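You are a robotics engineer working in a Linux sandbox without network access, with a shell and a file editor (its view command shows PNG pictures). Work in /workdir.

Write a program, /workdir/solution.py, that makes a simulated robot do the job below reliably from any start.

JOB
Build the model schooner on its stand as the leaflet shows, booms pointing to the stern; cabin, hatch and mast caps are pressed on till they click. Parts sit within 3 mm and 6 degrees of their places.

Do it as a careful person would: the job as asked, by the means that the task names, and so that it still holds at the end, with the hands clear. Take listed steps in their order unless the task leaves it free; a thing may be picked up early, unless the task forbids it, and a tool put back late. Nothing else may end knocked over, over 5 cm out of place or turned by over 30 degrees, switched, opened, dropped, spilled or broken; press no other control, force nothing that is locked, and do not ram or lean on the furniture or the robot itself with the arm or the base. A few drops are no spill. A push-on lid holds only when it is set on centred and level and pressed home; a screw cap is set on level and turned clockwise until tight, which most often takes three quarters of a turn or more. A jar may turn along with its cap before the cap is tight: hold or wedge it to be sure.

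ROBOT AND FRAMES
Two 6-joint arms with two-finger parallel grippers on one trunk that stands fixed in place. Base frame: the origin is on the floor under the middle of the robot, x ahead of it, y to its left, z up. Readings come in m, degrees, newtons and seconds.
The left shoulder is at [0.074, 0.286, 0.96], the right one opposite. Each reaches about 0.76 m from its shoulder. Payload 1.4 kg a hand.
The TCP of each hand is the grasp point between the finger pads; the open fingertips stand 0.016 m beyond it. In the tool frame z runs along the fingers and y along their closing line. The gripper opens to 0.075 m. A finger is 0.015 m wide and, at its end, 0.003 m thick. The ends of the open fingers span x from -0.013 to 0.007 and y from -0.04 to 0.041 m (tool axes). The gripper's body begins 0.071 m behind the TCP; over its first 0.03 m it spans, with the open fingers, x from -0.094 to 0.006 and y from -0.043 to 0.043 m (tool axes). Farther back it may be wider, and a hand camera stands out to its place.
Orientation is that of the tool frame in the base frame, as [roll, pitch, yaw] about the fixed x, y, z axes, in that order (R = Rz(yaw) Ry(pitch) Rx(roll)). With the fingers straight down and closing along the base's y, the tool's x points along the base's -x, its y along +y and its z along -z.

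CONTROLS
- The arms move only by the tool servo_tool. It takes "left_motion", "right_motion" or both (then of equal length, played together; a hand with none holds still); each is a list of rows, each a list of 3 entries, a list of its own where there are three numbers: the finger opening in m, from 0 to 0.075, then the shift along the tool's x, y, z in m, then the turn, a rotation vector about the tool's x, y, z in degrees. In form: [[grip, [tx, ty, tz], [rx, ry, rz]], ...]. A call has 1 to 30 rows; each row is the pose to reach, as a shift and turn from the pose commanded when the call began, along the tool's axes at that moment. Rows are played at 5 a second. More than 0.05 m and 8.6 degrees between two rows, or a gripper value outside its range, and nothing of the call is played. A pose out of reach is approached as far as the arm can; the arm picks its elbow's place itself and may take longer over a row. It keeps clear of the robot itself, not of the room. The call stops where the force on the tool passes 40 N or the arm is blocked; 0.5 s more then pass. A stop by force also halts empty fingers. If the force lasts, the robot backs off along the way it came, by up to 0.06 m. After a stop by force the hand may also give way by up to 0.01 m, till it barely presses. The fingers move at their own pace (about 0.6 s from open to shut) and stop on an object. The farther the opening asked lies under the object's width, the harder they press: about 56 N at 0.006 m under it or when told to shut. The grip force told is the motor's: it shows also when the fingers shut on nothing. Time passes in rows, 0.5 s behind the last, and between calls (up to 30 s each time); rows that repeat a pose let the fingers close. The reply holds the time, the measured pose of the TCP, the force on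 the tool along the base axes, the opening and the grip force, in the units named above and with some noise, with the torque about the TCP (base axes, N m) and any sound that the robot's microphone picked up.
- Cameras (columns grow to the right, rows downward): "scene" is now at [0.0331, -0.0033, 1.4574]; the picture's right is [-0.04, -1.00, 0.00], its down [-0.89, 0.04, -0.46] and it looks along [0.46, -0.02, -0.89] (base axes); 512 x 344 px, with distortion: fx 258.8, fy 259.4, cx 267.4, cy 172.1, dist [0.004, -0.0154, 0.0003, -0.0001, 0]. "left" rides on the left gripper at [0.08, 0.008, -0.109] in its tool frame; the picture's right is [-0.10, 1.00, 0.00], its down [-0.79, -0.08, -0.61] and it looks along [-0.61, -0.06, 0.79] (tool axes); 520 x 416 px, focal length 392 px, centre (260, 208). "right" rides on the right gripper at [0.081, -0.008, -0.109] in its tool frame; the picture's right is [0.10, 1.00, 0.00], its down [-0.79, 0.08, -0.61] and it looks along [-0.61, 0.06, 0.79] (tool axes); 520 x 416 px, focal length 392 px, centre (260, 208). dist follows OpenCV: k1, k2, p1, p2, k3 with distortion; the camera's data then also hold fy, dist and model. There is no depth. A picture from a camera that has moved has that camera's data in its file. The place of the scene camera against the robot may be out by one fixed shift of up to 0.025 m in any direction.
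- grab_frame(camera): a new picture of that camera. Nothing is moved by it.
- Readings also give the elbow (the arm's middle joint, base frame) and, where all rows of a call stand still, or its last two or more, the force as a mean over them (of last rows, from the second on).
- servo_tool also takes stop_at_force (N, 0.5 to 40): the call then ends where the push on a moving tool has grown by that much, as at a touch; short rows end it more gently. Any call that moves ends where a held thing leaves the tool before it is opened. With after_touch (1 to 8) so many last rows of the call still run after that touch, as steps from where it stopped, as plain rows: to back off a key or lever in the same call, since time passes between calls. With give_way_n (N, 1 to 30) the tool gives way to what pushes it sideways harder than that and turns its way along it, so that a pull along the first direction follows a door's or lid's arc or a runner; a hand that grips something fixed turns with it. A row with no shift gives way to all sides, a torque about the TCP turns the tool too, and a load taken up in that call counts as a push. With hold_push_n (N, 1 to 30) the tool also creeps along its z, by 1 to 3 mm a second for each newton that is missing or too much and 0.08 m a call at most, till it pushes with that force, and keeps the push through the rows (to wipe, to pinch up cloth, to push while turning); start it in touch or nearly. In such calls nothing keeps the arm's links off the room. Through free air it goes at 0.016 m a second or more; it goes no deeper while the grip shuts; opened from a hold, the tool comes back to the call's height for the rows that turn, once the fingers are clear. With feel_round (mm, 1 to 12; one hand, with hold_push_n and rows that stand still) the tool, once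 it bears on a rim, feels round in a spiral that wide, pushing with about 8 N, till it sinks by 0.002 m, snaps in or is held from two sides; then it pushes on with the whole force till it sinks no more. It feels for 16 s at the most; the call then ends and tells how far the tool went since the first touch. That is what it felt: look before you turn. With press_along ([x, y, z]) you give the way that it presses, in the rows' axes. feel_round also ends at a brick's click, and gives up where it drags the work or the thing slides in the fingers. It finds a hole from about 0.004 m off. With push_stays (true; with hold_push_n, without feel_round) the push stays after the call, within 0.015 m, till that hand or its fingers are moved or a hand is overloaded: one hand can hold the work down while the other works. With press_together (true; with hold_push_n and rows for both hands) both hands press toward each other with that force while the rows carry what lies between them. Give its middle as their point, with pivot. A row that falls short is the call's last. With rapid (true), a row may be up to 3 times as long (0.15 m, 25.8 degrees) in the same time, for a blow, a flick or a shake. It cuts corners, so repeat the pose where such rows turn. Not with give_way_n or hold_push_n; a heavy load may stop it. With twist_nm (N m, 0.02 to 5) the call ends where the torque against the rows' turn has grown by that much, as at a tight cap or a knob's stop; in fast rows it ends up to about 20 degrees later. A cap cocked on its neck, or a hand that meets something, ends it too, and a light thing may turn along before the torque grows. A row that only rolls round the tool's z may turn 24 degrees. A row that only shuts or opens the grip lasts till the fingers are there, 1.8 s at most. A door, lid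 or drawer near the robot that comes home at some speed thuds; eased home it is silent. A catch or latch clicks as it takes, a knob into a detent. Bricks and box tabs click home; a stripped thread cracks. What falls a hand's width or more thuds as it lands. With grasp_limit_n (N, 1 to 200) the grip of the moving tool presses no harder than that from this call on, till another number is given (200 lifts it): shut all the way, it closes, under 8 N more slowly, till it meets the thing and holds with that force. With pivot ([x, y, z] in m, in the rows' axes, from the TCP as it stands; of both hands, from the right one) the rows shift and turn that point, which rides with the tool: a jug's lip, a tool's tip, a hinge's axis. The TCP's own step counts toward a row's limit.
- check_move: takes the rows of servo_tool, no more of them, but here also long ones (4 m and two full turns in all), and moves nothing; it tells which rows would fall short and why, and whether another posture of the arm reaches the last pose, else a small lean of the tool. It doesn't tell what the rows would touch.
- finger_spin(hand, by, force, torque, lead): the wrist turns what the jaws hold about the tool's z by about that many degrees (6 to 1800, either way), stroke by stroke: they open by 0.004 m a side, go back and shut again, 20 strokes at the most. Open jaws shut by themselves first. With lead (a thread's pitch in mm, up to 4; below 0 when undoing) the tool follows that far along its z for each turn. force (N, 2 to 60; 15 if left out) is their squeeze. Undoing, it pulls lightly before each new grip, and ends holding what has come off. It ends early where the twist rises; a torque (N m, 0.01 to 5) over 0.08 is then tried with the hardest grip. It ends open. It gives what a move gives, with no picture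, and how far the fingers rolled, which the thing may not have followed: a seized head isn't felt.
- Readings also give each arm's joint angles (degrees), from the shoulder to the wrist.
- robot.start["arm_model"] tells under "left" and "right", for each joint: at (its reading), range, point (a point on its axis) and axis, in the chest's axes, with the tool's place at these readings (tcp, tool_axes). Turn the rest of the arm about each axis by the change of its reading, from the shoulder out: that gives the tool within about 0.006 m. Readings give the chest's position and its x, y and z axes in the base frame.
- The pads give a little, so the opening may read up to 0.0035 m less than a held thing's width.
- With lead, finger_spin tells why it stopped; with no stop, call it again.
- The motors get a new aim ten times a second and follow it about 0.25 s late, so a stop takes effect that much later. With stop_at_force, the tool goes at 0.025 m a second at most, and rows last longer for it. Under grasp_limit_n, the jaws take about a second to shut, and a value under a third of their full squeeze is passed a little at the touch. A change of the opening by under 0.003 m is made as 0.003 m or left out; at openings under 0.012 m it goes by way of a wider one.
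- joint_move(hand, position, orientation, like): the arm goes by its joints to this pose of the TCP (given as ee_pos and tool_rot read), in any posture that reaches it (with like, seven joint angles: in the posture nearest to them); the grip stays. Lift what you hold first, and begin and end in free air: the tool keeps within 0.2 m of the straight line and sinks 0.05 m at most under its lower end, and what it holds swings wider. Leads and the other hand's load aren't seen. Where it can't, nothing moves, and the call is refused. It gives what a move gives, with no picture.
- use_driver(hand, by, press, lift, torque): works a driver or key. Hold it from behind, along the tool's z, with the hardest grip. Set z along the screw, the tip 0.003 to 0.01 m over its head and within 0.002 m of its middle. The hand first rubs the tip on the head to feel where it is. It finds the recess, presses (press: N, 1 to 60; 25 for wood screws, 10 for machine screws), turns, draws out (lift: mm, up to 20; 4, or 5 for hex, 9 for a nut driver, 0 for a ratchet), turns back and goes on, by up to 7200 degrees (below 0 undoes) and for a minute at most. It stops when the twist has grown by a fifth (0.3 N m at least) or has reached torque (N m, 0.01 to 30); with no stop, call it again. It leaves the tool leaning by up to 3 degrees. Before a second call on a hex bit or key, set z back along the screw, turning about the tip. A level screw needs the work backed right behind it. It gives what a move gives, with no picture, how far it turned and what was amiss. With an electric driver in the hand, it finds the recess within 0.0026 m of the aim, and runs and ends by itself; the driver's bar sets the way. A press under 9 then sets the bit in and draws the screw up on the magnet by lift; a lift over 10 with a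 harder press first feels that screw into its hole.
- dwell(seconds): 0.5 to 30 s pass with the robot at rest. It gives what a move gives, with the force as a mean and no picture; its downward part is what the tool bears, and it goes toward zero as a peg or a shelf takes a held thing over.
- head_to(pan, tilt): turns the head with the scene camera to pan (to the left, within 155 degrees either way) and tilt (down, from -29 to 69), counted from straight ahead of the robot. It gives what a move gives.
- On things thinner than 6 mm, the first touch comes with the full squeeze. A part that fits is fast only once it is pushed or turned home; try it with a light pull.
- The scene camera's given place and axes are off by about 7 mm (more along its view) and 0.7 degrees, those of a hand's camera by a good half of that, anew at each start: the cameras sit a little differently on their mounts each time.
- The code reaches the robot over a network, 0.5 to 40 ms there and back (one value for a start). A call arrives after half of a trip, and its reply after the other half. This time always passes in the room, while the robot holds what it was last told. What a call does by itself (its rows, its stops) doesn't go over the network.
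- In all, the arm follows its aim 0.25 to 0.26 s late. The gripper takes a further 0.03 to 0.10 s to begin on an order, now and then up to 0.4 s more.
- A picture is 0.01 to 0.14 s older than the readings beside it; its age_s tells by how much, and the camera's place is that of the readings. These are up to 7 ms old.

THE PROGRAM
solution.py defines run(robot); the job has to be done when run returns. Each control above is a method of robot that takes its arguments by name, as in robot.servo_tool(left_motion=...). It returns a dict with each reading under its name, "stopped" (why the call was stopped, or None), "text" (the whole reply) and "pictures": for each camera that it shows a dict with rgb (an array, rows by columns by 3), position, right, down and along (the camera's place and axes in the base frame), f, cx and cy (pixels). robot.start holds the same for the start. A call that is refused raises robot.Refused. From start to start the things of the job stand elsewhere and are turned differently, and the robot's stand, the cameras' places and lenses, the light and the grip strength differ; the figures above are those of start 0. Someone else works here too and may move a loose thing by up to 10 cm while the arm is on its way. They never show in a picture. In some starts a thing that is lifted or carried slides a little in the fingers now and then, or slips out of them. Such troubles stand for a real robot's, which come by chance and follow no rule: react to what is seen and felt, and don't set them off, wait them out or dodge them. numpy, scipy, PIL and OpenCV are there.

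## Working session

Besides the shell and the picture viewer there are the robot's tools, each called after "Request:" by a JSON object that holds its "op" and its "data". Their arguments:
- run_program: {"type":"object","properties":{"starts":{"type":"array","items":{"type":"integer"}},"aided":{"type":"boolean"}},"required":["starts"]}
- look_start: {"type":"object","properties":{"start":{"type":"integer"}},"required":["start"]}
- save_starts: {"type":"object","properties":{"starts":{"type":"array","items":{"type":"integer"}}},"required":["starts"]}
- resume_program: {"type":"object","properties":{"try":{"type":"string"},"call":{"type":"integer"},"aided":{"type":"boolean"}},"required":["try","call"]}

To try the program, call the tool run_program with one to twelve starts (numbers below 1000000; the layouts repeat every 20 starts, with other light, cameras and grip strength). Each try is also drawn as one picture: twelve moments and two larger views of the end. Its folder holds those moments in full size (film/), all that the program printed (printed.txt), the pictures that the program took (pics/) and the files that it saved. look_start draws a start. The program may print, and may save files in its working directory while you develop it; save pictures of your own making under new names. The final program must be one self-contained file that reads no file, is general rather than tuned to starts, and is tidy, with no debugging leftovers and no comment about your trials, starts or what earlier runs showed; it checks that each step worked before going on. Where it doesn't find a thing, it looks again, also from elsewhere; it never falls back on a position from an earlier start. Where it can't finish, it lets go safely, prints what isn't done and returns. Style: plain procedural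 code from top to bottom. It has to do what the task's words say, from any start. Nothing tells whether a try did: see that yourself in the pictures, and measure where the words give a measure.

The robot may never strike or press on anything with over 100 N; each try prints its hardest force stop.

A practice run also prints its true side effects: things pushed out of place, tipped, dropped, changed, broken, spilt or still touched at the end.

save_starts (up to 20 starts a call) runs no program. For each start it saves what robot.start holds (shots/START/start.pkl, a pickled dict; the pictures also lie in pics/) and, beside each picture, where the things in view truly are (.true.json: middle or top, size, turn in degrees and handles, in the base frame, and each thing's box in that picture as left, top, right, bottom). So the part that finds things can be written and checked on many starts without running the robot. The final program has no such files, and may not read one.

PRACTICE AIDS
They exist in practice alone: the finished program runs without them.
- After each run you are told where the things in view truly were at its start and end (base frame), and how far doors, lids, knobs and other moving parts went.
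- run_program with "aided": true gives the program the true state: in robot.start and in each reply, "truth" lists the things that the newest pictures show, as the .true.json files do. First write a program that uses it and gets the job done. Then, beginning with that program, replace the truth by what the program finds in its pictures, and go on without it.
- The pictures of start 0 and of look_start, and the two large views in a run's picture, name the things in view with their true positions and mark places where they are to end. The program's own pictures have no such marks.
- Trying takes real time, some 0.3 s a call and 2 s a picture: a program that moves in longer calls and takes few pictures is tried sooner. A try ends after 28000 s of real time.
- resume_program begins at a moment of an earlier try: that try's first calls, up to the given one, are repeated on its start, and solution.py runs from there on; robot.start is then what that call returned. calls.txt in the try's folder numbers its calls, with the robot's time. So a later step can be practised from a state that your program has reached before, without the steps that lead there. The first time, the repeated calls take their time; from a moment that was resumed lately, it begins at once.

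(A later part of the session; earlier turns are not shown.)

```bash
cd /workdir; cat src/j_main.py
```

```text
# ---------------------------------------------------------------- keeping track of things

TRIES = 16
SMALL = ("large gaff", "cabin", "hatch", "bowsprit", "cap", "cask", "helm", "mast", "jib", "small gaff")


def slab(xs, ys, top, pose=np.eye(4)):
    """A block that stands on the table, given in metres."""
    return block(np.divide(xs, MM), np.divide(ys, MM), (700, top / MM), 60), pose


def rope_off(things, margin=0.1):
    """Keeps the hands out of where these things may have got to."""
    corners = np.vstack([carry(pose, shape.corners) for shape, pose in placed(things)])
    (x, y, _), (far_x, far_y, _) = corners.min(0) - margin, corners.max(0) + margin
    world.fixtures["unseen"] = slab((x, far_x), (y, far_y), TRAY_TOP + (0.11 if named("stand") == [] or "stand" in [thing.name for thing in things] else 0.015))


def note_walls():
    """The leaflet leans on the wall behind the table; at each side, another wall or table may begin just beyond the things."""
    sideways = np.concatenate([carry(pose_of(thing), thing.shape.corners)[:, 1] for thing in world.things] + [(-0.5, 0.45)])
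    world.fixtures["left"] = slab((0, 0.9), sideways.max() + (0.02, 0.1), 1.4)
    world.fixtures["right"] = slab((0, 0.9), sideways.min() - (0.2, 0.12), 0.9)
    world.fixtures["back"] = slab((0.68, 0.9), (-0.7, 0.7), 1.3)
    for leaflet in named("leaflet"):
        world.fixtures["back"] = slab((0.15, 0.25), (-0.9, 0.9), 1.4, shifted(pose_of(leaflet), -Z * pose_of(leaflet)[2, 3]))


def table_cells():
    """The cells of the map where a part may lie."""
    places = MAP.places.reshape(-1, 3) + Z * 0.01
    free = (places[:, 0] > 0.17) & (places[:, 1] > -0.66)
    for shape, pose in (world.fixtures["left"], world.fixtures["back"]) if named("leaflet") else ():
        free &= clearance(shape, carry(inverse(pose), places)) > -0.05 * (shape is world.fixtures["left"][0])
    free = free.reshape(MAP.size[::-1])
    return free & ~cells_near(named("leaflet"), 0) if named("leaflet") else free


def look_from_the_head():
    """Finds the big things in a picture of the whole table."""
    world.robot.head_to(pan=0, tilt=62)
    view = scene_picture()
    for name in filter(is_missing, BIG):
        for fit in candidates([view], name, MAP.places[..., 0] > 0.17)[:1]:
            log("  scene", name, round(fit.score, 2))  #D
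            if fit.score > 0.75:
                pose = resting(name, turn(Z * heading(fit.pose[:3, 0])), carry(fit.pose, SHAPES[name].centre) * (1, 1, 0) + Z * TABLE)
                thing = add_thing(name, pose, spread((40, 40, 0.1), (0.05, 0.05, 5)))
                learn(thing, view.camera, *evidence(fit, pose, spread(1.5, 1)))
                aim_view(view)
    view.fits = {}; say("scene", None, view)  #D


def stock_tray():
    """The kit comes with the masts, the jib and the small gaff in their places on the tray; later views check that."""
    for name in ("mast", "jib", "small gaff"):
        for place in tray_stations(name):
            if is_missing(name):
                add_thing(name, place.local, spread((0.6, 0.6, 0.2), (0.7, 0.7, 0.1 if name == "mast" else 3)), place.parent, place)


def confirm(thing):
    """Looks for a thing where it was last seen, from up to three sides. Returns whether it is there."""
    earlier, laden = [], any(other.parent is thing for other in world.things)
    slip = (thing, spread((40, 40, 0.1), (0.1, 0.1, 12)), frame(middle_of(thing))) if laden and thing.name == "stand" else shove_of(thing)
    for _ in range(2 + laden):
        arm = go_to_see([thing], middle_of(thing), 0.2 + (1.3 + laden) * min(thing.shape.radius, 0.12), earlier)
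        if arm:
            view = look(arm, slip)
            say("confirm", thing, view)  #D
            earlier.append(view.pose[:3, 3])
            if shows(view, thing) and view.fits[thing].score > 0.55:
                thing.confirmed = True
                return True
    return False


def search(names, wanted, most):
    """Surveys the wanted cells of the map with the hands' cameras and finds the missing things of these names."""
    if any(map(is_missing, names)):
        find(names, survey(wanted & table_cells(), most), wanted & table_cells())


def search_everywhere(names):
    world.fixtures["unseen"] = slab((0.15, 0.9), (-0.7, 0.7), TRAY_TOP + (0.11 if is_missing("stand") or is_missing("large gaff") else 0.015))
    search(names, MAP.places[..., 0] < 0.8, 7)
    del world.fixtures["unseen"]


def look_round():
    """Calibrates the cameras and finds the kit, with the hands high till all tall things are known."""
    note_walls()
    world.fixtures["unseen"] = slab((0.15, 0.9), (-0.7, 0.7), TRAY_TOP + 0.13)
    for arm in world.arms.values():
        park(arm)
        calibrate_mount(arm)
    look_from_the_head()
    stock_tray()
    note_walls()
    views = []
    for arm in world.arms.values():
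        plain = [thing for thing in world.things if thing.name in BIG[:4]]
        for thing in sorted(plain, key=lambda thing: norm(middle_of(thing) - arm.parent.local[:3, 3]))[:3]:
            if go_to_see([thing], middle_of(thing), 0.38, arms=[arm]):
                views.append(study(calibrate_mount(arm)))
                say("lock", thing, views[-1])  #D
        park(arm)
    kit = [thing for thing in world.things if thing.name != "leaflet"]
    wanted = table_cells() & (cells_near(kit, 0.15) if len(kit) > 8 else True)
    views += survey(wanted, 6)
    for thing in list(world.things):
        if thing.name != "leaflet" and thing in world.things and not any(shows(view, thing) for view in views) and not confirm(thing):
            forget(thing)
    lacked_tray, world.lost = is_missing("tray"), []
    find(BIG, views, wanted)
    if lacked_tray:
        stock_tray()
    note_walls()
    for tray in named("tray"):
        find(["large gaff"], views, cells_near([tray], 0))
    find(["large gaff"], views, wanted)
    if not is_missing("large gaff"):
        world.fixtures["unseen"] = slab((0.15, 0.9), (-0.7, 0.7), TRAY_TOP + 0.015)
    find(SMALL[1:], views, wanted)
    search_everywhere(BIG + SMALL)
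    note_walls()
    report_things(); dump_world('world.pkl')  #D


def take_stock():
    """Frees a held part, and looks again for all that isn't where it was."""
    world.fixtures.pop("unseen", None)
    for load in filter(None, map(load_of, world.arms.values())):
        check_hold(load)
        if load.socket:
            lift(load)
    doubted = [thing for thing in world.things if thing.misses >= 2 and thing.parent not in world.arms.values()
               and (is_loose(thing) or thing.name == "stand")]
    for arm in world.arms.values() if doubted or world.lost else ():
        park(arm)
    for thing in doubted:
        rope_off([thing])
        if thing.misses >= 2 and not confirm(thing):
            if world.fitted and thing.name == "stand":
                raise Trouble("the stand isn't where it was")
            forget(thing)
    while world.lost:
        lost = world.lost.pop()
        rope_off([lost])
        search([lost.name], cells_near([lost], 0.13), 2)
        search_everywhere([lost.name])
        report_things()  #D
    world.fixtures.pop("unseen", None)


def need(name):
    """The loose things of this name; they are looked for if none is known."""
    for _ in range(2):
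        things = [thing for thing in named(name) if thing not in world.fitted.values()]
        if things:
            return things
        search_everywhere([name])
    raise Trouble("the %s can't be found" % name)


# ---------------------------------------------------------------- making room

def neighbours_of(thing, distance):
    """The loose things within that distance, the nearest first."""
    gaps = {other: apart(*placed([other, thing]), distance) for other in world.things if other is not thing and is_loose(other)}
    return sorted((other for other in gaps if gaps[other] < distance), key=gaps.get)


def lies_on(other, thing):
    """Whether lifting the thing would lift the other one too."""
    return not other.socket and not thing.socket and middle_of(other)[2] > middle_of(thing)[2] - 0.02 and apart(
        (thing.shape, shifted(pose_of(thing), Z * 0.006)), *placed([other]), 0.01) < min(0, apart(*placed([thing, other]), 0.01) - MM)


def drag_shifts(thing, others):
    """The shifts by which a thing could be dragged if these others were gone, the most promising first."""
    pose, options = shifted(pose_of(thing), Z * 0.003), []
    around = boxed([(placed(other for other in world.things if other is not thing and other not in others), 0)])
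    on_table = carry(pose, thing.shape.corners)[:, 2].min() < TABLE + 0.008
    for angle, length in itertools.product(np.arange(12) * np.pi / 6, (0.03, 0.06, 0.1, 0.14, 0.19)[:5 if on_table else 1]):
        shift = turn(Z * angle) @ X * length
        rooms = [gap([(thing.shape, shifted(pose, shift * share))], around, 0.03, floor=0) for share in np.linspace(0, 1, 6)]
        place = middle_of(thing) + shift
        if min(rooms[1:]) > min(rooms[0], 0.005) - 0.5 * MM and (world.table @ (*place[:2], 1)).max() < -0.01:
            far = min(norm((place - arm.parent.local[:3, 3])[:2]) for arm in world.arms.values())
            options.append((max(0, abs(far - 0.35) - 0.12) + 0.5 * length - 1.5 * rooms[-1], len(options), shift))
    return [shift for _, _, shift in sorted(options)] if not thing.socket and "gaff" not in thing.name else []


def make_room(thing, patience):
    """Takes the first step of the easiest way to a grip on a thing: a neighbour is put away, or the thing is dragged or put elsewhere."""
    pose, others = pose_of(thing), [other for other in neighbours_of(thing, 0.25) if not lies_on(thing, other)]
    least, gone, room = easiest_grip(thing, pose, others)
    least, pull = least + 2 * world.failures * (not gone), None
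    for shift in drag_shifts(thing, others)[:12]:
        path = [(thing.shape, shifted(pose, shift * share + Z * 0.003)) for share in (0.25, 0.5, 0.75, 1)]
        swept = in_the_path(path, others)
        cost = (1.5 if thing.name in PLANKS else 14) + 10 * norm(shift) + bother_of(swept)
        if cost < least and plan_drag(thing, shift, swept):
            more, blockers, bodies = easiest_grip(thing, shifted(pose, shift), others)
            cost += more - bother_of(set(swept) & set(blockers))
            if cost < least:
                least, gone, room, pull = cost, swept, path + bodies, shift
    log("  room", thing.name, round(least, 1), [other.name for other in gone], None if pull is None else pull * 1000)  #D
    world.reserved = world.reserved + room if patience < 1 else room
    if gone:
        put_away(min(gone, key=lambda other: middle_of(other)[0]), patience)
    elif pull is not None:
        drag(thing, pull, plan_drag(thing, pull, []))
    elif np.isfinite(least):
        put_away(thing, 0)


def set_aside(thing):
    """Puts a held thing down anywhere; if the fingers are in the way, from a little above."""
    for height in (0, 0.005, 0.012, 0.025):
        world.reserved = [] if height else world.reserved
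        places = [station(shifted(each.local, Z * height), cost=each.cost, final=True) for each in spare_stations(thing, 80) if not each.depth]
        plan = plan_route(thing, [station(pose_of(thing))] + places, 1)
        if plan:
            thing.out = plan.out
            return put_down(thing, plan.to)
        sockets = [place for place in spare_stations(thing, 1) if place.depth]
        if sockets and not height and plan_route(thing, [station(pose_of(thing))] + sockets, 1):
            return transfer(thing, sockets)
    raise Trouble("there is no place to put the %s down" % thing.name)


def put_away(thing, patience):
    if thing.parent in world.arms.values():
        return set_aside(thing)
    move(thing, spare_stations(thing, 40), patience)


def move(thing, stations, patience=2):
    """Transfers a thing; what lies on it goes first, and room is made if there is no way or the grips keep failing."""
    for load in filter(None, map(load_of, world.arms.values())):
        if load is not thing:
            set_aside(load)
    for other in neighbours_of(thing, 0.004) if patience else ():
        if lies_on(other, thing):
            log("  burden", other.name)  #D
            put_away(other, patience - 1)
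    try:
        return transfer(thing, stations)
    except NoRoute:
        if thing.parent in world.arms.values():
            set_aside(thing)
        elif patience:
            make_room(thing, patience - 1)
        raise


# ---------------------------------------------------------------- the job

def choose_site():
    """Where to build: athwart the robot, well within the reach of both arms, with little to clear away."""
    stand, tray, options = need("stand")[0], need("tray")[0], []
    world.table = ConvexHull(np.vstack([carry(pose_of(thing), thing.shape.corners)[:, :2] for thing in world.things])).equations
    now = *pose_of(stand)[:2, 3], heading(pose_of(stand)[:3, 0]) / DEG
    for x, y, yaw in [now, *world.random.uniform((0.36, -0.1, -115), (0.5, 0.18, -70), (300, 3))]:
        site = frame((x, y, TABLE), turn(Z * yaw * DEG))
        cost = ((x - 0.42) / 0.05) ** 2 + (y / 0.08) ** 2 + ((yaw + 95) / 25) ** 2 + 1.5 * bool(options)
        cost += sum(100 if thing is tray or thing.socket else 3 if thing.name in PLANKS else 1.5
                    for thing in world.things if thing is not stand and in_the_yard(thing.name, pose_of(thing), site))
        options.append((cost, len(options), site))
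    world.site = min(options)[2]
    log("site", world.site[:2, 3] * 1000, round(heading(world.site[:, 0]) / DEG), round(min(options)[0], 1))  #D


def clear_the_yard(but=None):
    for thing in list(world.things):
        if is_loose(thing) and thing is not but and not thing.socket and in_the_yard(thing.name, pose_of(thing), world.site, 0.7):
            put_away(thing, 2)


def place_the_stand():
    stand, place = need("stand")[0], station(world.site, final=True)
    if stand.parent or np.any(np.greater(error_of(stand, place), (0.02, 10 * DEG))):
        clear_the_yard()
        move(stand, [place])
    world.site = pose_of(stand)


def is_within(thing, place):
    return np.all(np.less(error_of(thing, place), (2.3 * MM, 4.6 * DEG)))


def is_seated(thing, place, eyes):
    """Looks from two sides whether a part sits as it should; in its socket it can only be raised or turned."""
    earlier = []
    play = spread((0.2, 0.2, 6), (1, 1, 0.3) if thing.name in PLANKS else (1.5, 1.5, 10))
    for eye in [*eyes, None, None]:
        if len(earlier) < 2:
            eye = eye or go_to_see([thing], middle_of(thing), 0.2 + thing.shape.radius, earlier)
        if len(earlier) < 2 and eye:
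            view = look(eye, *slips_of(place), (thing, play))
            say("check", thing, view, place.parent)  #D
            earlier += [view.pose[:3, 3]] * shows(view, thing)
    thing.misses = 0 if earlier else 2
    report_seat(thing, place)  #D
    if height_over(thing, place) < -MM:
        settle(thing, place)
    return earlier and is_within(thing, place)


def look_on_the_seat(seat):
    """Looks whether a part that has been lost has fallen into its seat."""
    place = seat_stations(seat)[0]
    thing = add_thing(SEATS[seat][0], place.local, spread(0.3, 1), place.parent, place)
    if not is_seated(thing, place, []) or not confirm(thing):
        world.things.remove(thing)


def fit_part(seat):
    """Brings a part to its seat, or goes on with one that is partly there, and checks it."""
    if not world.fitted and not any(thing.socket for thing in named("keel")):
        place_the_stand()
    stations = seat_stations(seat)
    place, world.site = stations[0], pose_of(named("stand")[0])
    if all(thing in world.fitted.values() for thing in named(SEATS[seat][0])):
        look_on_the_seat(seat)
    thing = min(need(SEATS[seat][0]), key=lambda thing: (thing.parent not in world.arms.values(), beside(thing, place)))
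    if not is_in_line(thing, place):
        clear_the_yard(thing)
        eyes = move(thing, stations)
    elif thing.name in CLICKING and not thing.clicked and error_of(thing, place)[1] < 4.6 * DEG:
        eyes = press_on(thing)
    else:
        eyes = [] if is_within(thing, place) else adjust(thing, place)
    if not is_seated(thing, place, eyes):
        raise Trouble("the %s doesn't sit as it should" % seat)
    if thing.name in CLICKING and not thing.clicked:
        raise Trouble("the %s hasn't clicked" % seat)
    settle(thing, place)
    world.fitted[seat], world.reserved = thing, []
    log("FITTED", seat)  #D


def check_the_ship():
    """Looks the ship over from both sides; what has come out of place counts as not fitted again."""
    parts = {seat: part for seat, part in world.fitted.items() if part.name not in (*PLANKS, "mast")}
    for part in parts.values():
        loosen(part, spread((0.2, 0.2, 0.7), (0.3, 0.3, 5 if "gaff" in part.name else 1)))
    middle, views = middle_of(world.fitted["deck"]) + Z * 0.05, []
    for arm in world.arms.values():
        if go_to_see([parts["large gaff"], parts["jib"]], middle, 0.34, [view.pose[:3, 3] for view in views], arms=[arm]):
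            views.append(look(arm, *map(shove_of, named("stand"))))
            say("ship", world.fitted["deck"], views[-1])  #D
    for seat, part in parts.items():
        place = seat_stations(seat)[0]
        if not (any(shows(view, part) for view in views) and is_within(part, place) or is_seated(part, place, [])):
            del world.fitted[seat]


def persist(step, *arguments):
    """Does a step; after trouble it takes stock and tries again."""
    for _ in range(TRIES):
        try:
            take_stock()
            return step(*arguments)
        except Exception as trouble:
            print("Trouble:", trouble)
            log("TROUBLE", "" if isinstance(trouble, Trouble) else "CRASH " + _tb.format_exc()[-700:])  #D
    raise Trouble("a step has failed again and again")


def empty_hands():
    for arm in world.arms.values():
        if load_of(arm):
            set_aside(load_of(arm))
    for arm in world.arms.values():
        park(arm)


def run(robot):
    begin(robot)
    try:
        persist(look_round)
        persist(choose_site)
        for _ in range(3):
            for seat in SEATS:
                if seat not in world.fitted:
                    persist(fit_part, seat)
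            persist(check_the_ship)
            if len(world.fitted) == len(SEATS):
                break
    except Trouble as trouble:
        print("Giving up:", trouble)
    try:
        persist(empty_hands)
    except Trouble:
        print("The hands couldn't be cleared.")
    missing = [seat for seat in SEATS if seat not in world.fitted]
    print("Not done: " + ", ".join(missing) if missing else "The schooner is built.")
```

```bash
cd /workdir; cat src/i_work.py
```

```text
# ---------------------------------------------------------------- picking up and putting down

def shove_of(thing):
    """The slip of a thing that has been pushed over the table."""
    return thing, spread((6, 6, 0.1), (0.1, 0.1, 3 if thing.name in BIG else 10)), frame(middle_of(thing))


def slide_of(thing):
    """The slip of a held thing between the pads."""
    return thing, spread((4, 0.4, 4), (1, 6, 1)), pose_of(thing.parent) @ frame(Z * 0.008)


def widest_opening(arm, thing, tool, width):
    """The widest opening with which the hand is about as free as with the least one, and its way out; or None."""
    obstacles, options = obstacles_for(arm, [thing], PARKED), []
    for slack in (SLACK, 0.014, 0.024):
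        found = examine(arm, thing.shape, pose_of(thing), tool, width, 0, obstacles, -0.5 * MM, slack)
        if found:
            options.append((min(found.room, 0.003) + 0.03 * slack, slack, (min(OPEN, width + slack), found.out)))
    return max(options)[2] if options else None


def shun(thing, grip):
    """Makes grips like this one less welcome from now on."""
    grips = grips_of(thing.name)
    grips.costs += 1.0 * (abs((grips.poses - grip)[:, :3] * (1, 1, 1, 25)).max((1, 2)) < 0.3)


def hover_over(thing, plan):
    """Brings the open fingers before a thing and makes sure that it is there. Returns their way out."""
    arm, seen = plan.arm, thing.confirmed
    for stage in range(3):
        tool = pose_of(thing) @ plan.grip
        room = widest_opening(arm, thing, tool, plan.width)
        if not room:
            raise Trouble("no room for the fingers at the " + thing.name)
        arm.opening, out = room
        if stage == 2:
            break
        if stage == 0 or norm(step_between(pose_of(arm), shifted(tool, out))[:3]) > 0.012:
            travel(arm, joints_or_trouble(arm, shifted(tool, out)))
        if stage == 1:
            run_in(arm, shifted(tool, out - unit(out) * 0.01), unit(out) * 0.01)
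        view = look(arm, shove_of(thing))
        say("hover", thing, view)  #D
        seen = shows(view, thing) or (seen and not lacks(view, thing))
    thing.confirmed, thing.misses = False, 2 * (not seen)
    if not seen:
        raise Trouble("the %s isn't where it was" % thing.name)
    return out


def note_grip(arm, thing, plan):
    """The part rides on the hand now, centred between the pads and turned as they press it."""
    tool = pose_of(arm)
    attach(thing, arm)
    loosen(thing, spread((0.4, 3, 0.4), (3, 1.5, 3)), tool @ frame(Z * 0.008))
    pose, across = pose_of(thing), tool[:3, 1]
    contact = carry(pose @ plan.grip, Z * 0.008)
    rows = [(*across, *np.cross(contact - pose[:3, 3], across), (tool[:3, 3] - contact) @ across)] / np.array(0.2 * MM)
    lines = [(0, 0, 0, *np.cross(line, across), -line @ across) for line in pose[:3, :3].T[plan.lines]]
    rows = np.vstack([rows, np.array(lines) / ((2 if thing.name in PLANKS else 0.8) * DEG)])
    learn(thing, arm, rows[:, :6].T @ rows[:, :6], rows[:, :6].T @ rows[:, 6])
    thing.width, thing.pinched, thing.out = plan.width, arm.width, plan.out


def grasp(thing, plan):
    """Shuts the fingers on a thing and checks that they hold it. Returns the way that they came in."""
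    arm = plan.arm
    park(other_arm(arm))
    thing.local = thing.local @ plan.spin
    out = hover_over(thing, plan)
    tool = pose_of(thing) @ plan.grip
    for attempt in range(3):
        glide(arm, shifted(tool, unit(out) * 0.009), 0.006)
        q = glide(arm, tool, 0.003)
        log("  grip miss", step_between(pose_of(arm), tool)[:3] * 1000)  #D
        if norm(step_between(pose_of(arm), tool)[:3]) < 1.3 * MM:
            break
        note_trim(arm, q)
    opening = arm.opening
    set_opening(arm, 0)
    log("  width", round(arm.width * 1000, 1), "of", round(plan.width * 1000, 1), "moved", step_between(tool, pose_of(arm))[:3] * 1000)  #D
    if abs(arm.width + 1.5 * MM - plan.width) > 3 * MM + 0.15 * plan.width * (thing.name in PLANKS):
        set_opening(arm, opening)
        glide(arm, shifted(tool, out))
        thing.misses = 2
        raise Trouble("the fingers missed the " + thing.name)
    note_grip(arm, thing, plan)
    return out


def lift(thing, out=Z * HOVER):
    """Takes a held thing straight up, out of its socket or off its ground; at the end of the arm's reach by the way that the hand came."""
    arm, socket = thing.parent, thing.socket
    rise = Z * (HOVER + (socket.depth - max(0, height_over(thing, socket)) if socket else 0))
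    goal = shifted(pose_of(arm), rise if socket or reach(arm, shifted(pose_of(arm), rise)) is not None else 0.7 * out)
    for force in (0, 2, 5, 10):
        glide(arm, goal, 0.004, Z * force)
        if pose_of(arm)[2, 3] > goal[2, 3] - 0.007:
            thing.socket = None
            return
    let_go(thing, socket)
    raise Trouble("the %s doesn't come free" % thing.name)


def pick_up(thing, plan):
    """Grips and lifts a thing. After failures in a row, it is looked at anew, and then given more room."""
    try:
        lift(thing, grasp(thing, plan))
    except Trouble as trouble:
        shun(thing, plan.grip)
        world.failures += 1
        if thing in world.things and not load_of(plan.arm):
            if world.failures % 3 == 0:
                raise NoRoute(trouble) from trouble
            if world.failures % 3 == 2 and thing.name not in BIG and not thing.socket:
                forget(thing)
        raise
    world.failures, thing.clicked = 0, False


def check_hold(thing):
    arm = thing.parent
    if arm.width < thing.pinched - max(2 * MM, 0.25 * thing.pinched) or thing.misses >= 4:
        note_loss(thing)
        raise Trouble("the %s has slipped out of the fingers" % thing.name)


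def settle(thing, place):
    """The part is taken to be down in its socket, with no more than the play that it has there."""
    yaw = heading((inverse(pose_of(place)) @ pose_of(thing))[:3, 0]) * (thing.name not in PLANKS)
    lean = 1.2 if thing.name in ("mast", "jib") else 0.2 if thing.name in PLANKS else 0.7
    reset(thing, place.parent, place.local @ frame(axes=turn(Z * yaw)), spread(0.25, (lean, lean, 0.25 if thing.name in PLANKS else 2)))
    thing.socket = place


def let_go(thing, socket):
    """Takes the strain off the arm, opens the fingers and draws them away."""
    arm = thing.parent
    arm.trim = np.zeros(6)
    play(arm, [arm.q] * 2)
    tool, thing.socket = pose_of(arm), socket
    attach(thing, socket and socket.parent)
    opening, out = widest_opening(arm, thing, tool, thing.width) or (min(OPEN, thing.width + SLACK), thing.out)
    set_opening(arm, opening)
    if socket:
        settle(thing, socket)
    else:
        loosen(thing, spread(1.0, 2))
    glide(arm, shifted(tool, out), 0.006)
    arm.opening = min(OPEN, opening + 0.012)


def tool_for(thing, place, height):
    """The tool's pose with the held part that high over a station."""
    pose = pose_of(place)
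    return shifted(pose, (pose[:3, 2] if place.depth else Z) * height) @ inverse(thing.local)


def bring_over(thing, place, height):
    """Carries a held part to that height over a station and sees how it sits in the fingers."""
    arm = thing.parent
    park(other_arm(arm))
    travel(arm, joints_or_trouble(arm, tool_for(thing, place, height)))
    view = look(arm, *map(shove_of, named("stand")), slide_of(thing))
    say("over", thing, view, place.parent or thing)  #D
    check_hold(thing)
    if room_at(arm, tool_for(thing, place, 0), thing.width, obstacles_for(arm)) < -1.5 * MM:
        raise Trouble("the %s doesn't go there as it is held" % thing.name)


def put_down(thing, place):
    arm = thing.parent
    bring_over(thing, place, HOVER)
    run_in(arm, tool_for(thing, place, 0.007), Z * 0.008)
    for below in (1.5, 4):
        glide(arm, tool_for(thing, place, -below * MM), 0.002)
        if step_between(pose_of(place), pose_of(thing))[2] < 0.5 * MM:
            break
    log("  put", step_between(pose_of(place), pose_of(thing)) * (1000, 1000, 1000, 57, 57, 57))  #D
    let_go(thing, None)
    reset(thing, None, shifted(pose_of(place), step_between(pose_of(place), pose_of(thing))[:3] * (1, 1, 0)), spread((2, 2, 0.3), (0.5, 0.5, 3)))
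    view = look(arm, shove_of(thing))
    say("put down", thing, view)  #D
    thing.misses = 0 if shows(view, thing) else 2


# ---------------------------------------------------------------- fitting

def entry_points(thing):
    """Where a part first meets its seat, in its own frame."""
    return np.array([(0, 0, thing.shape.corners[:, 2].min())] + [(STERN_PIN * MM, 0, 0)] * (thing.name in PLANKS))


def offsets_from(thing, place):
    return carry(inverse(pose_of(place)) @ pose_of(thing), entry_points(thing)) - entry_points(thing)


def height_over(thing, place):
    return offsets_from(thing, place)[:, 2].max()


def beside(thing, place):
    """How far a part's entry is from its station's line."""
    return np.linalg.norm(offsets_from(thing, place)[:, :2], axis=1).max()


def slide(thing, place, height, pace, force=0.0):
    """Moves a held part along its station's line to that height, pushing down with that force."""
    arm, start = thing.parent, height_over(thing, place)
    heights = np.linspace(start, height, math.ceil(abs(height - start) / pace) + 1)[1:]
    play(arm, [joints_for(arm.parent.local, tool_for(thing, place, each)) for each in (*heights, height)], -Z * force)


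def slips_of(place):
    """How a station may have moved: with the stand, or as the mast that it is on leans over."""
    return [shove_of(stand) for stand in named("stand")] + [(place.parent, spread(0.05, (2, 2, 0.05)))] * is_on_a_mast(place)


def is_on_a_mast(place):
    return place.parent in named("mast")


def watch(thing, place, eyes):
    """Sees where a held part and its seat are; either may have moved."""
    views = [look(eye, *slips_of(place), slide_of(thing)) for eye in eyes]
    for view in views: say(view.camera.parent.name, thing, view, place.parent)  #D
    log("  seen", offsets_from(thing, place).ravel() * 1000 - [0, 0, place.depth * 1000] * len(entry_points(thing)))  #D
    check_hold(thing)
    if named("stand")[0].misses >= 3:
        raise Trouble("the stand isn't where it was")


def sight_in(thing, place, earlier):
    """Sees afresh, with the other hand from two new sides, how a held part stands over its station. Returns the arms that see them."""
    arm, eyes = thing.parent, []
    tools = tool_for(thing, place, 0), shifted(tool_for(thing, place, 0), thing.out), tool_for(thing, place, place.depth + HOVER)
    avoid = [body for tool in tools for body in arm_bodies(arm, joints_for(arm.parent.local, tool))]
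    target = carry(pose_of(thing), entry_points(thing).mean(0) - Z * 0.002)
    loosen(thing, spread(0.7, 0.7))
    loosen(place.parent, spread(0.02, (0.7, 0.7, 0.02)) if is_on_a_mast(place) else spread((0.1, 0.1, 0.01), (0.01, 0.01, 0.1)))
    for _ in range(2):
        watcher = go_to_see([thing, place.parent], target, 0.2, earlier[-1:], avoid, [other_arm(arm)])
        if watcher:
            eyes = [watcher]
            watch(thing, place, eyes)
            earlier.append(pose_of(watcher.camera)[:3, 3])
    return eyes + [arm]


def line_up(thing, place, eyes):
    """Holds a part just over its station, as well in line as the arm can."""
    arm = thing.parent
    for _ in range(3):
        for _ in range(2):
            run_in(arm, tool_for(thing, place, place.depth + 0.006), Z * 0.009)
            log("  run in", round(beside(thing, place) * 1000, 1), round((height_over(thing, place) - place.depth) * 1000, 1))  #D
            if beside(thing, place) < 0.6 * MM:
                break
        before = tool_for(thing, place, place.depth)
        if eyes:
            watch(thing, place, eyes)
        if norm(step_between(before, tool_for(thing, place, place.depth))[:3]) < 0.8 * MM and beside(thing, place) < 1.0 * MM:
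            break


def note_entry(thing, place):
    """A part that has gone in is on its station's line."""
    pose, axes = pose_of(thing), pose_of(place)[:3, :2].T
    rows = np.array([(*axis, *np.cross(pose[:3, :3] @ point, axis), -off) for point, offsets in zip(entry_points(thing), offsets_from(thing, place))
                     for axis, off in zip(axes, offsets)]) / ((2 if is_on_a_mast(place) else 0.5) * MM)
    loosen(thing, spread((0.7, 0.7, 0.1), 0.3))
    learn(thing, place.parent, rows[:, :6].T @ rows[:, :6], rows[:, :6].T @ rows[:, 6])


def enter(thing, place):
    """Pecks at the hole or pin with a held part, where it is seen and round that place, till it goes in. Returns the arms that see it."""
    earlier, eyes, clicks = [pose_of(thing.parent.camera)[:3, 3]], [], world.clicks
    for attempt in range(12):
        radius, angle = 0.6 * MM * attempt ** 0.5 * (attempt % 4 > 0), 2.4 * attempt
        trial = Record(**vars(place))
        trial.local = place.local @ frame(turn(Z * angle) @ X * radius, turn(Z * radius * world.random.normal() * 6 * (thing.name in PLANKS)))
        if attempt % 4 == 0 or is_on_a_mast(place):
            run_in(thing.parent, tool_for(thing, place, place.depth + 0.008), Z * 0.009)
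            eyes = sight_in(thing, place, earlier)
        line_up(thing, trial, eyes if attempt % 4 == 0 else [])
        thing.socket = place
        for force in (0, 2.5):
            slide(thing, trial, place.depth - 0.009, 0.0015, force)
            log("  peck", attempt, force, offsets_from(thing, place).ravel() * 1000 - [0, 0, place.depth * 1000] * len(entry_points(thing)))  #D
            if height_over(thing, place) < place.depth - 0.005:
                break
        watch(thing, place, eyes)
        if world.clicks > clicks or (height_over(thing, place) < place.depth - 0.0045 and beside(thing, place) < 0.005):
            note_entry(thing, place)
            return eyes
        lift(thing)
    raise Trouble("the %s doesn't go in" % thing.name)


def push_home(thing, place):
    """Slides a held part that has entered down to its seat, with more force where it sticks."""
    stuck = 0
    while stuck < 3:
        height = height_over(thing, place)
        slide(thing, place, max(height - 0.025, -2 * MM), 0.004 if height > 0.03 else 0.002, 1.0 + 3 * stuck)
        log("  down", stuck, offsets_from(thing, place).ravel() * 1000)  #D
        if height_over(thing, place) < (0.3 + stuck) * MM:
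            break
        stuck = stuck + 1 if height_over(thing, place) > height - 0.004 else 0
    if height_over(thing, place) > 0.014:
        raise Trouble("the %s sticks on its way down" % thing.name)


def press(arm, clicks):
    """Presses the fingertips down where they are, harder and harder, till one more click has been heard than that."""
    q, arm.trim, last = arm.q, np.zeros(6), 0
    for force in (7, 11, 15, 19, 23, 27, 31):
        if world.clicks == clicks:
            play(arm, [q] * 4, -np.outer(np.linspace(last, force, 4), Z))
            log("  press", force, step_between(tool_at(arm, q), pose_of(arm))[:3] * 1000, world.robot.log[-1]["reply"][arm.name + "_force"])  #D
            last = force
    play(arm, [q] * 4, -np.outer(np.linspace(last, 0, 4), Z))


def seat_and_let_go(thing, place, clicks):
    """Pushes a held part home; one that has to click is pressed till more clicks than that have been heard."""
    try:
        push_home(thing, place)
        if thing.name in CLICKING and world.clicks == clicks and height_over(thing, place) < 0.006:
            press(thing.parent, clicks)
    finally:
        thing.clicked |= world.clicks > clicks
    let_go(thing, place)


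def error_of(thing, place):
    """How far a part is from its station: the distance of its middle, and its turn."""
    middle = frame(thing.shape.centre)
    error = step_between(pose_of(as_turned(thing, place)) @ middle, pose_of(thing) @ middle)
    return norm(error[:3]), norm(error[3:5] if thing.name in ROUND else error[3:])


def as_turned(thing, place):
    """Of the station's turns that are all the same to a part, the one nearest to how the part is turned."""
    spin = min(spins_of(thing.name), key=lambda spin: norm(step_between(pose_of(place) @ spin, pose_of(thing))[3:]))
    return Record(**vars(place) | dict(local=place.local @ spin))


def is_in_line(thing, place):
    """Whether a part is in or on its station already, so that pushing and turning it will do."""
    return (thing.socket is not None and beside(thing, place) < 0.005 and height_over(thing, place) < place.depth - 0.003
            and error_of(thing, place)[1] < (70 if "gaff" in thing.name else 25) * DEG)


def transfer(thing, stations):
    """Moves a part to a final one of these stations, if need be by way of others. Returns the arms that saw it arrive."""
    for _ in range(5):
        held = thing.parent in world.arms.values()
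        plan = route_to(thing, stations)
        if not plan:
            raise NoRoute("there is no way to move the " + thing.name)
        log(thing.name, plan.arm.name, "legs", len(plan.way), "value", round(plan.value, 1), "width", round(plan.width * 1000, 1), "tilt", round(np.degrees(np.arccos(-(pose_of(thing) @ plan.spin @ plan.grip)[2, 2]))), "to", pose_of(plan.to)[:3, 3] * 1000)  #D
        stations, final = stations + [each for each in plan.way if not each.final], plan.to.final
        if not held:
            pick_up(thing, plan)
            view = look(plan.arm, slide_of(thing))
            say("lifted", thing, view)  #D
            check_hold(thing)
            plan = plan_route(thing, [station(pose_of(thing)), Record(**vars(plan.to) | dict(final=True))], 1)
            if not plan:
                continue
        thing.out, eyes, clicks = plan.out, [plan.arm], world.clicks
        if plan.to.depth:
            bring_over(thing, plan.to, plan.to.depth + HOVER)
            eyes = enter(thing, plan.to)
            seat_and_let_go(thing, plan.to, clicks)
        else:
            put_down(thing, plan.to)
        if final:
            return eyes
        if thing.misses >= 2:
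            break
    raise Trouble("the %s hasn't got to its place" % thing.name)


def adjust(thing, place):
    """Takes hold of a part that is in line with its seat and pushes and turns it home."""
    plan = plan_route(thing, [station(pose_of(thing)), station(place.local, place.parent, final=True)], 1)
    if not plan:
        raise Trouble("the %s can't be gripped where it sits" % thing.name)
    log("adjust", thing.name, plan.arm.name, np.array(error_of(thing, place)) * (1000, 57))  #D
    grasp(thing, plan)
    place = as_turned(thing, place)
    glide(plan.arm, tool_for(thing, place, max(0, height_over(thing, place)) + MM), 0.003)
    seat_and_let_go(thing, place, world.clicks)
    return [plan.arm]


def touch(thing, plan, action):
    """Sets the shut fingertips on a thing, lets them act there and takes them away."""
    if not plan:
        raise Trouble("the fingertips can't get at the " + thing.name)
    arm, grip = plan[0], inverse(pose_of(thing)) @ plan[1]
    park(other_arm(arm))
    arm.opening = 0.03
    travel(arm, joints_or_trouble(arm, shifted(plan[1], way_off(plan[1]))))
    view = look(arm, *(slips_of(thing.socket) if thing.socket else [shove_of(thing)]))
    say("touch", thing, view)  #D
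    if lacks(view, thing) and not thing.socket:
        thing.misses = 2
        raise Trouble("the %s isn't where it was" % thing.name)
    set_opening(arm, 0)
    for _ in range(2):
        run_in(arm, shifted(pose_of(thing) @ grip, Z * 0.005), Z * 0.006)
    glide(arm, shifted(pose_of(thing) @ grip, -Z * 0.003), 0.002)
    log("  touched", step_between(pose_of(thing) @ grip, pose_of(arm))[:3] * 1000)  #D
    try:
        action(arm)
    finally:
        glide(arm, shifted(pose_of(arm), way_off(pose_of(arm))), 0.006)
        arm.opening = 0.03
    return [arm]


def press_on(thing):
    clicks = world.clicks
    eyes = touch(thing, plan_press(thing), lambda arm: press(arm, clicks))
    thing.clicked = world.clicks > clicks
    return eyes


def drag(thing, shift, plan):
    """Presses the fingertips lightly on a thing and slides it over the table."""
    def pull(arm):
        start = pose_of(arm)
        glide(arm, start, push=-Z * 3)
        glide(arm, shifted(start, shift), 0.004, unit(shift) * 1.5 - Z * 3)
        log("  dragged", step_between(start, pose_of(arm))[:3] * 1000, shift * 1000)  #D
        thing.local = shifted(thing.local, step_between(start, pose_of(arm))[:3] * (1, 1, 0))
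        loosen(*shove_of(thing))

    touch(thing, plan, pull)
    thing.misses = 2
```

```bash
cd /workdir; for n in $(seq 0 30); do echo "== $n $(grep -c . v/dry/$n.txt) $(tail -n 2 v/dry/$n.txt | cut -c1-150 | tr '\n' '|')"; done
```

```text
== 0 55 Trouble: there is no way to move the bowsprit| 931 TROUBLE |
== 1 39 The schooner is built.|END clock 1200.400000000108 pics 274 calls 495 real 1068 cpu 176 fitted 19|
== 2 31 The schooner is built.|END clock 1121.500000000094 pics 272 calls 462 real 712 cpu 147 fitted 19|
== 3 32 The schooner is built.|END clock 1134.1000000000954 pics 273 calls 472 real 460 cpu 157 fitted 19|
== 4 122 Not done: helm|END clock 1074.2000000000864 pics 254 calls 431 real 512 cpu 250 fitted 18|
== 5 30 The schooner is built.|END clock 1039.900000000078 pics 258 calls 440 real 228 cpu 121 fitted 19|
== 6 49 Not done: keel, red plank, white plank, yellow plank, blue plank, deck, cabin, hatch, helm, bowsprit, port cask, starboard cask, main mast, foremast, |END clock 153.6999999999998 pics 18 calls 64 real 413 cpu 224 fitted 0|
== 7 31 The schooner is built.|END clock 1119.400000000093 pics 262 calls 457 real 306 cpu 166 fitted 19|
== 8 258 Not done: helm, bowsprit, jib|END clock 1641.3000000001812 pics 379 calls 734 real 1110 cpu 549 fitted 16|
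== 9 123 Not done: helm|END clock 1057.700000000083 pics 249 calls 430 real 603 cpu 267 fitted 18|
== 10 244 Not done: helm, bowsprit|END clock 1688.4000000001874 pics 387 calls 781 real 1316 cpu 782 fitted 17|
== 11 33 The schooner is built.|END clock 1119.0000000000935 pics 275 calls 467 real 243 cpu 144 fitted 19|
== 12 32 The schooner is built.|END clock 1124.6000000000938 pics 272 calls 469 real 262 cpu 153 fitted 19|
== 13 47 Not done: keel, red plank, white plank, yellow plank, blue plank, deck, cabin, hatch, helm, bowsprit, port cask, starboard cask, main mast, foremast, |END clock 8.400000000000004 pics 0 calls 5 real 83 cpu 53 fitted 0|
== 14 30 The schooner is built.|END clock 1042.2000000000794 pics 257 calls 439 real 185 cpu 129 fitted 19|
== 15 125 Not done: helm|END clock 1057.1000000000827 pics 251 calls 436 real 718 cpu 468 fitted 18|
== 16 39 The schooner is built.|END clock 1257.1000000001188 pics 285 calls 516 real 310 cpu 191 fitted 19|
== 17 34 The schooner is built.|END clock 1211.3000000001098 pics 282 calls 502 real 193 cpu 136 fitted 19|
== 18 187 Not done: bowsprit|END clock 1908.4000000002268 pics 420 calls 873 real 962 cpu 684 fitted 18|
== 19 28 The schooner is built.|END clock 1093.9000000000892 pics 265 calls 452 real 221 cpu 143 fitted 19|
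== 20 151 Not done: bowsprit|END clock 1749.6000000001957 pics 412 calls 821 real 823 cpu 598 fitted 18|
== 21 47 Not done: keel, red plank, white plank, yellow plank, blue plank, deck, cabin, hatch, helm, bowsprit, port cask, starboard cask, main mast, foremast, |END clock 8.000000000000004 pics 0 calls 5 real 67 cpu 50 fitted 0|
== 22 51 Not done: white plank, yellow plank, blue plank, deck, cabin, hatch, helm, bowsprit, port cask, starboard cask, main mast, foremast, large gaff, small|END clock 190.29999999999814 pics 39 calls 80 real 131 cpu 93 fitted 2|
== 23 151 Not done: bowsprit|END clock 1713.7000000001913 pics 399 calls 792 real 714 cpu 649 fitted 18|
== 24 127 Not done: helm|END clock 1107.0000000000914 pics 264 calls 457 real 258 cpu 241 fitted 18|
== 25 30 The schooner is built.|END clock 1046.4000000000801 pics 256 calls 435 real 136 cpu 125 fitted 19|
== 26 49 Not done: keel, red plank, white plank, yellow plank, blue plank, deck, cabin, hatch, helm, bowsprit, port cask, starboard cask, main mast, foremast, |END clock 102.00000000000072 pics 9 calls 41 real 239 cpu 231 fitted 0|
== 27 33 The schooner is built.|END clock 1181.0000000001055 pics 267 calls 467 real 176 cpu 171 fitted 19|
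== 28 103 1303 cap left legs 1 value 4.9 width 14.6 tilt 28 to [474.  151.6 955. ]|1344 cap left legs 1 value 5.1 width 14.6 tilt 29 to [498.2  79.5 955. ]|
== 29 42 The schooner is built.|END clock 1225.3000000001123 pics 282 calls 514 real 216 cpu 182 fitted 19|
== 30 8 Trouble: there is no way to move the helm|   8 TROUBLE |
```

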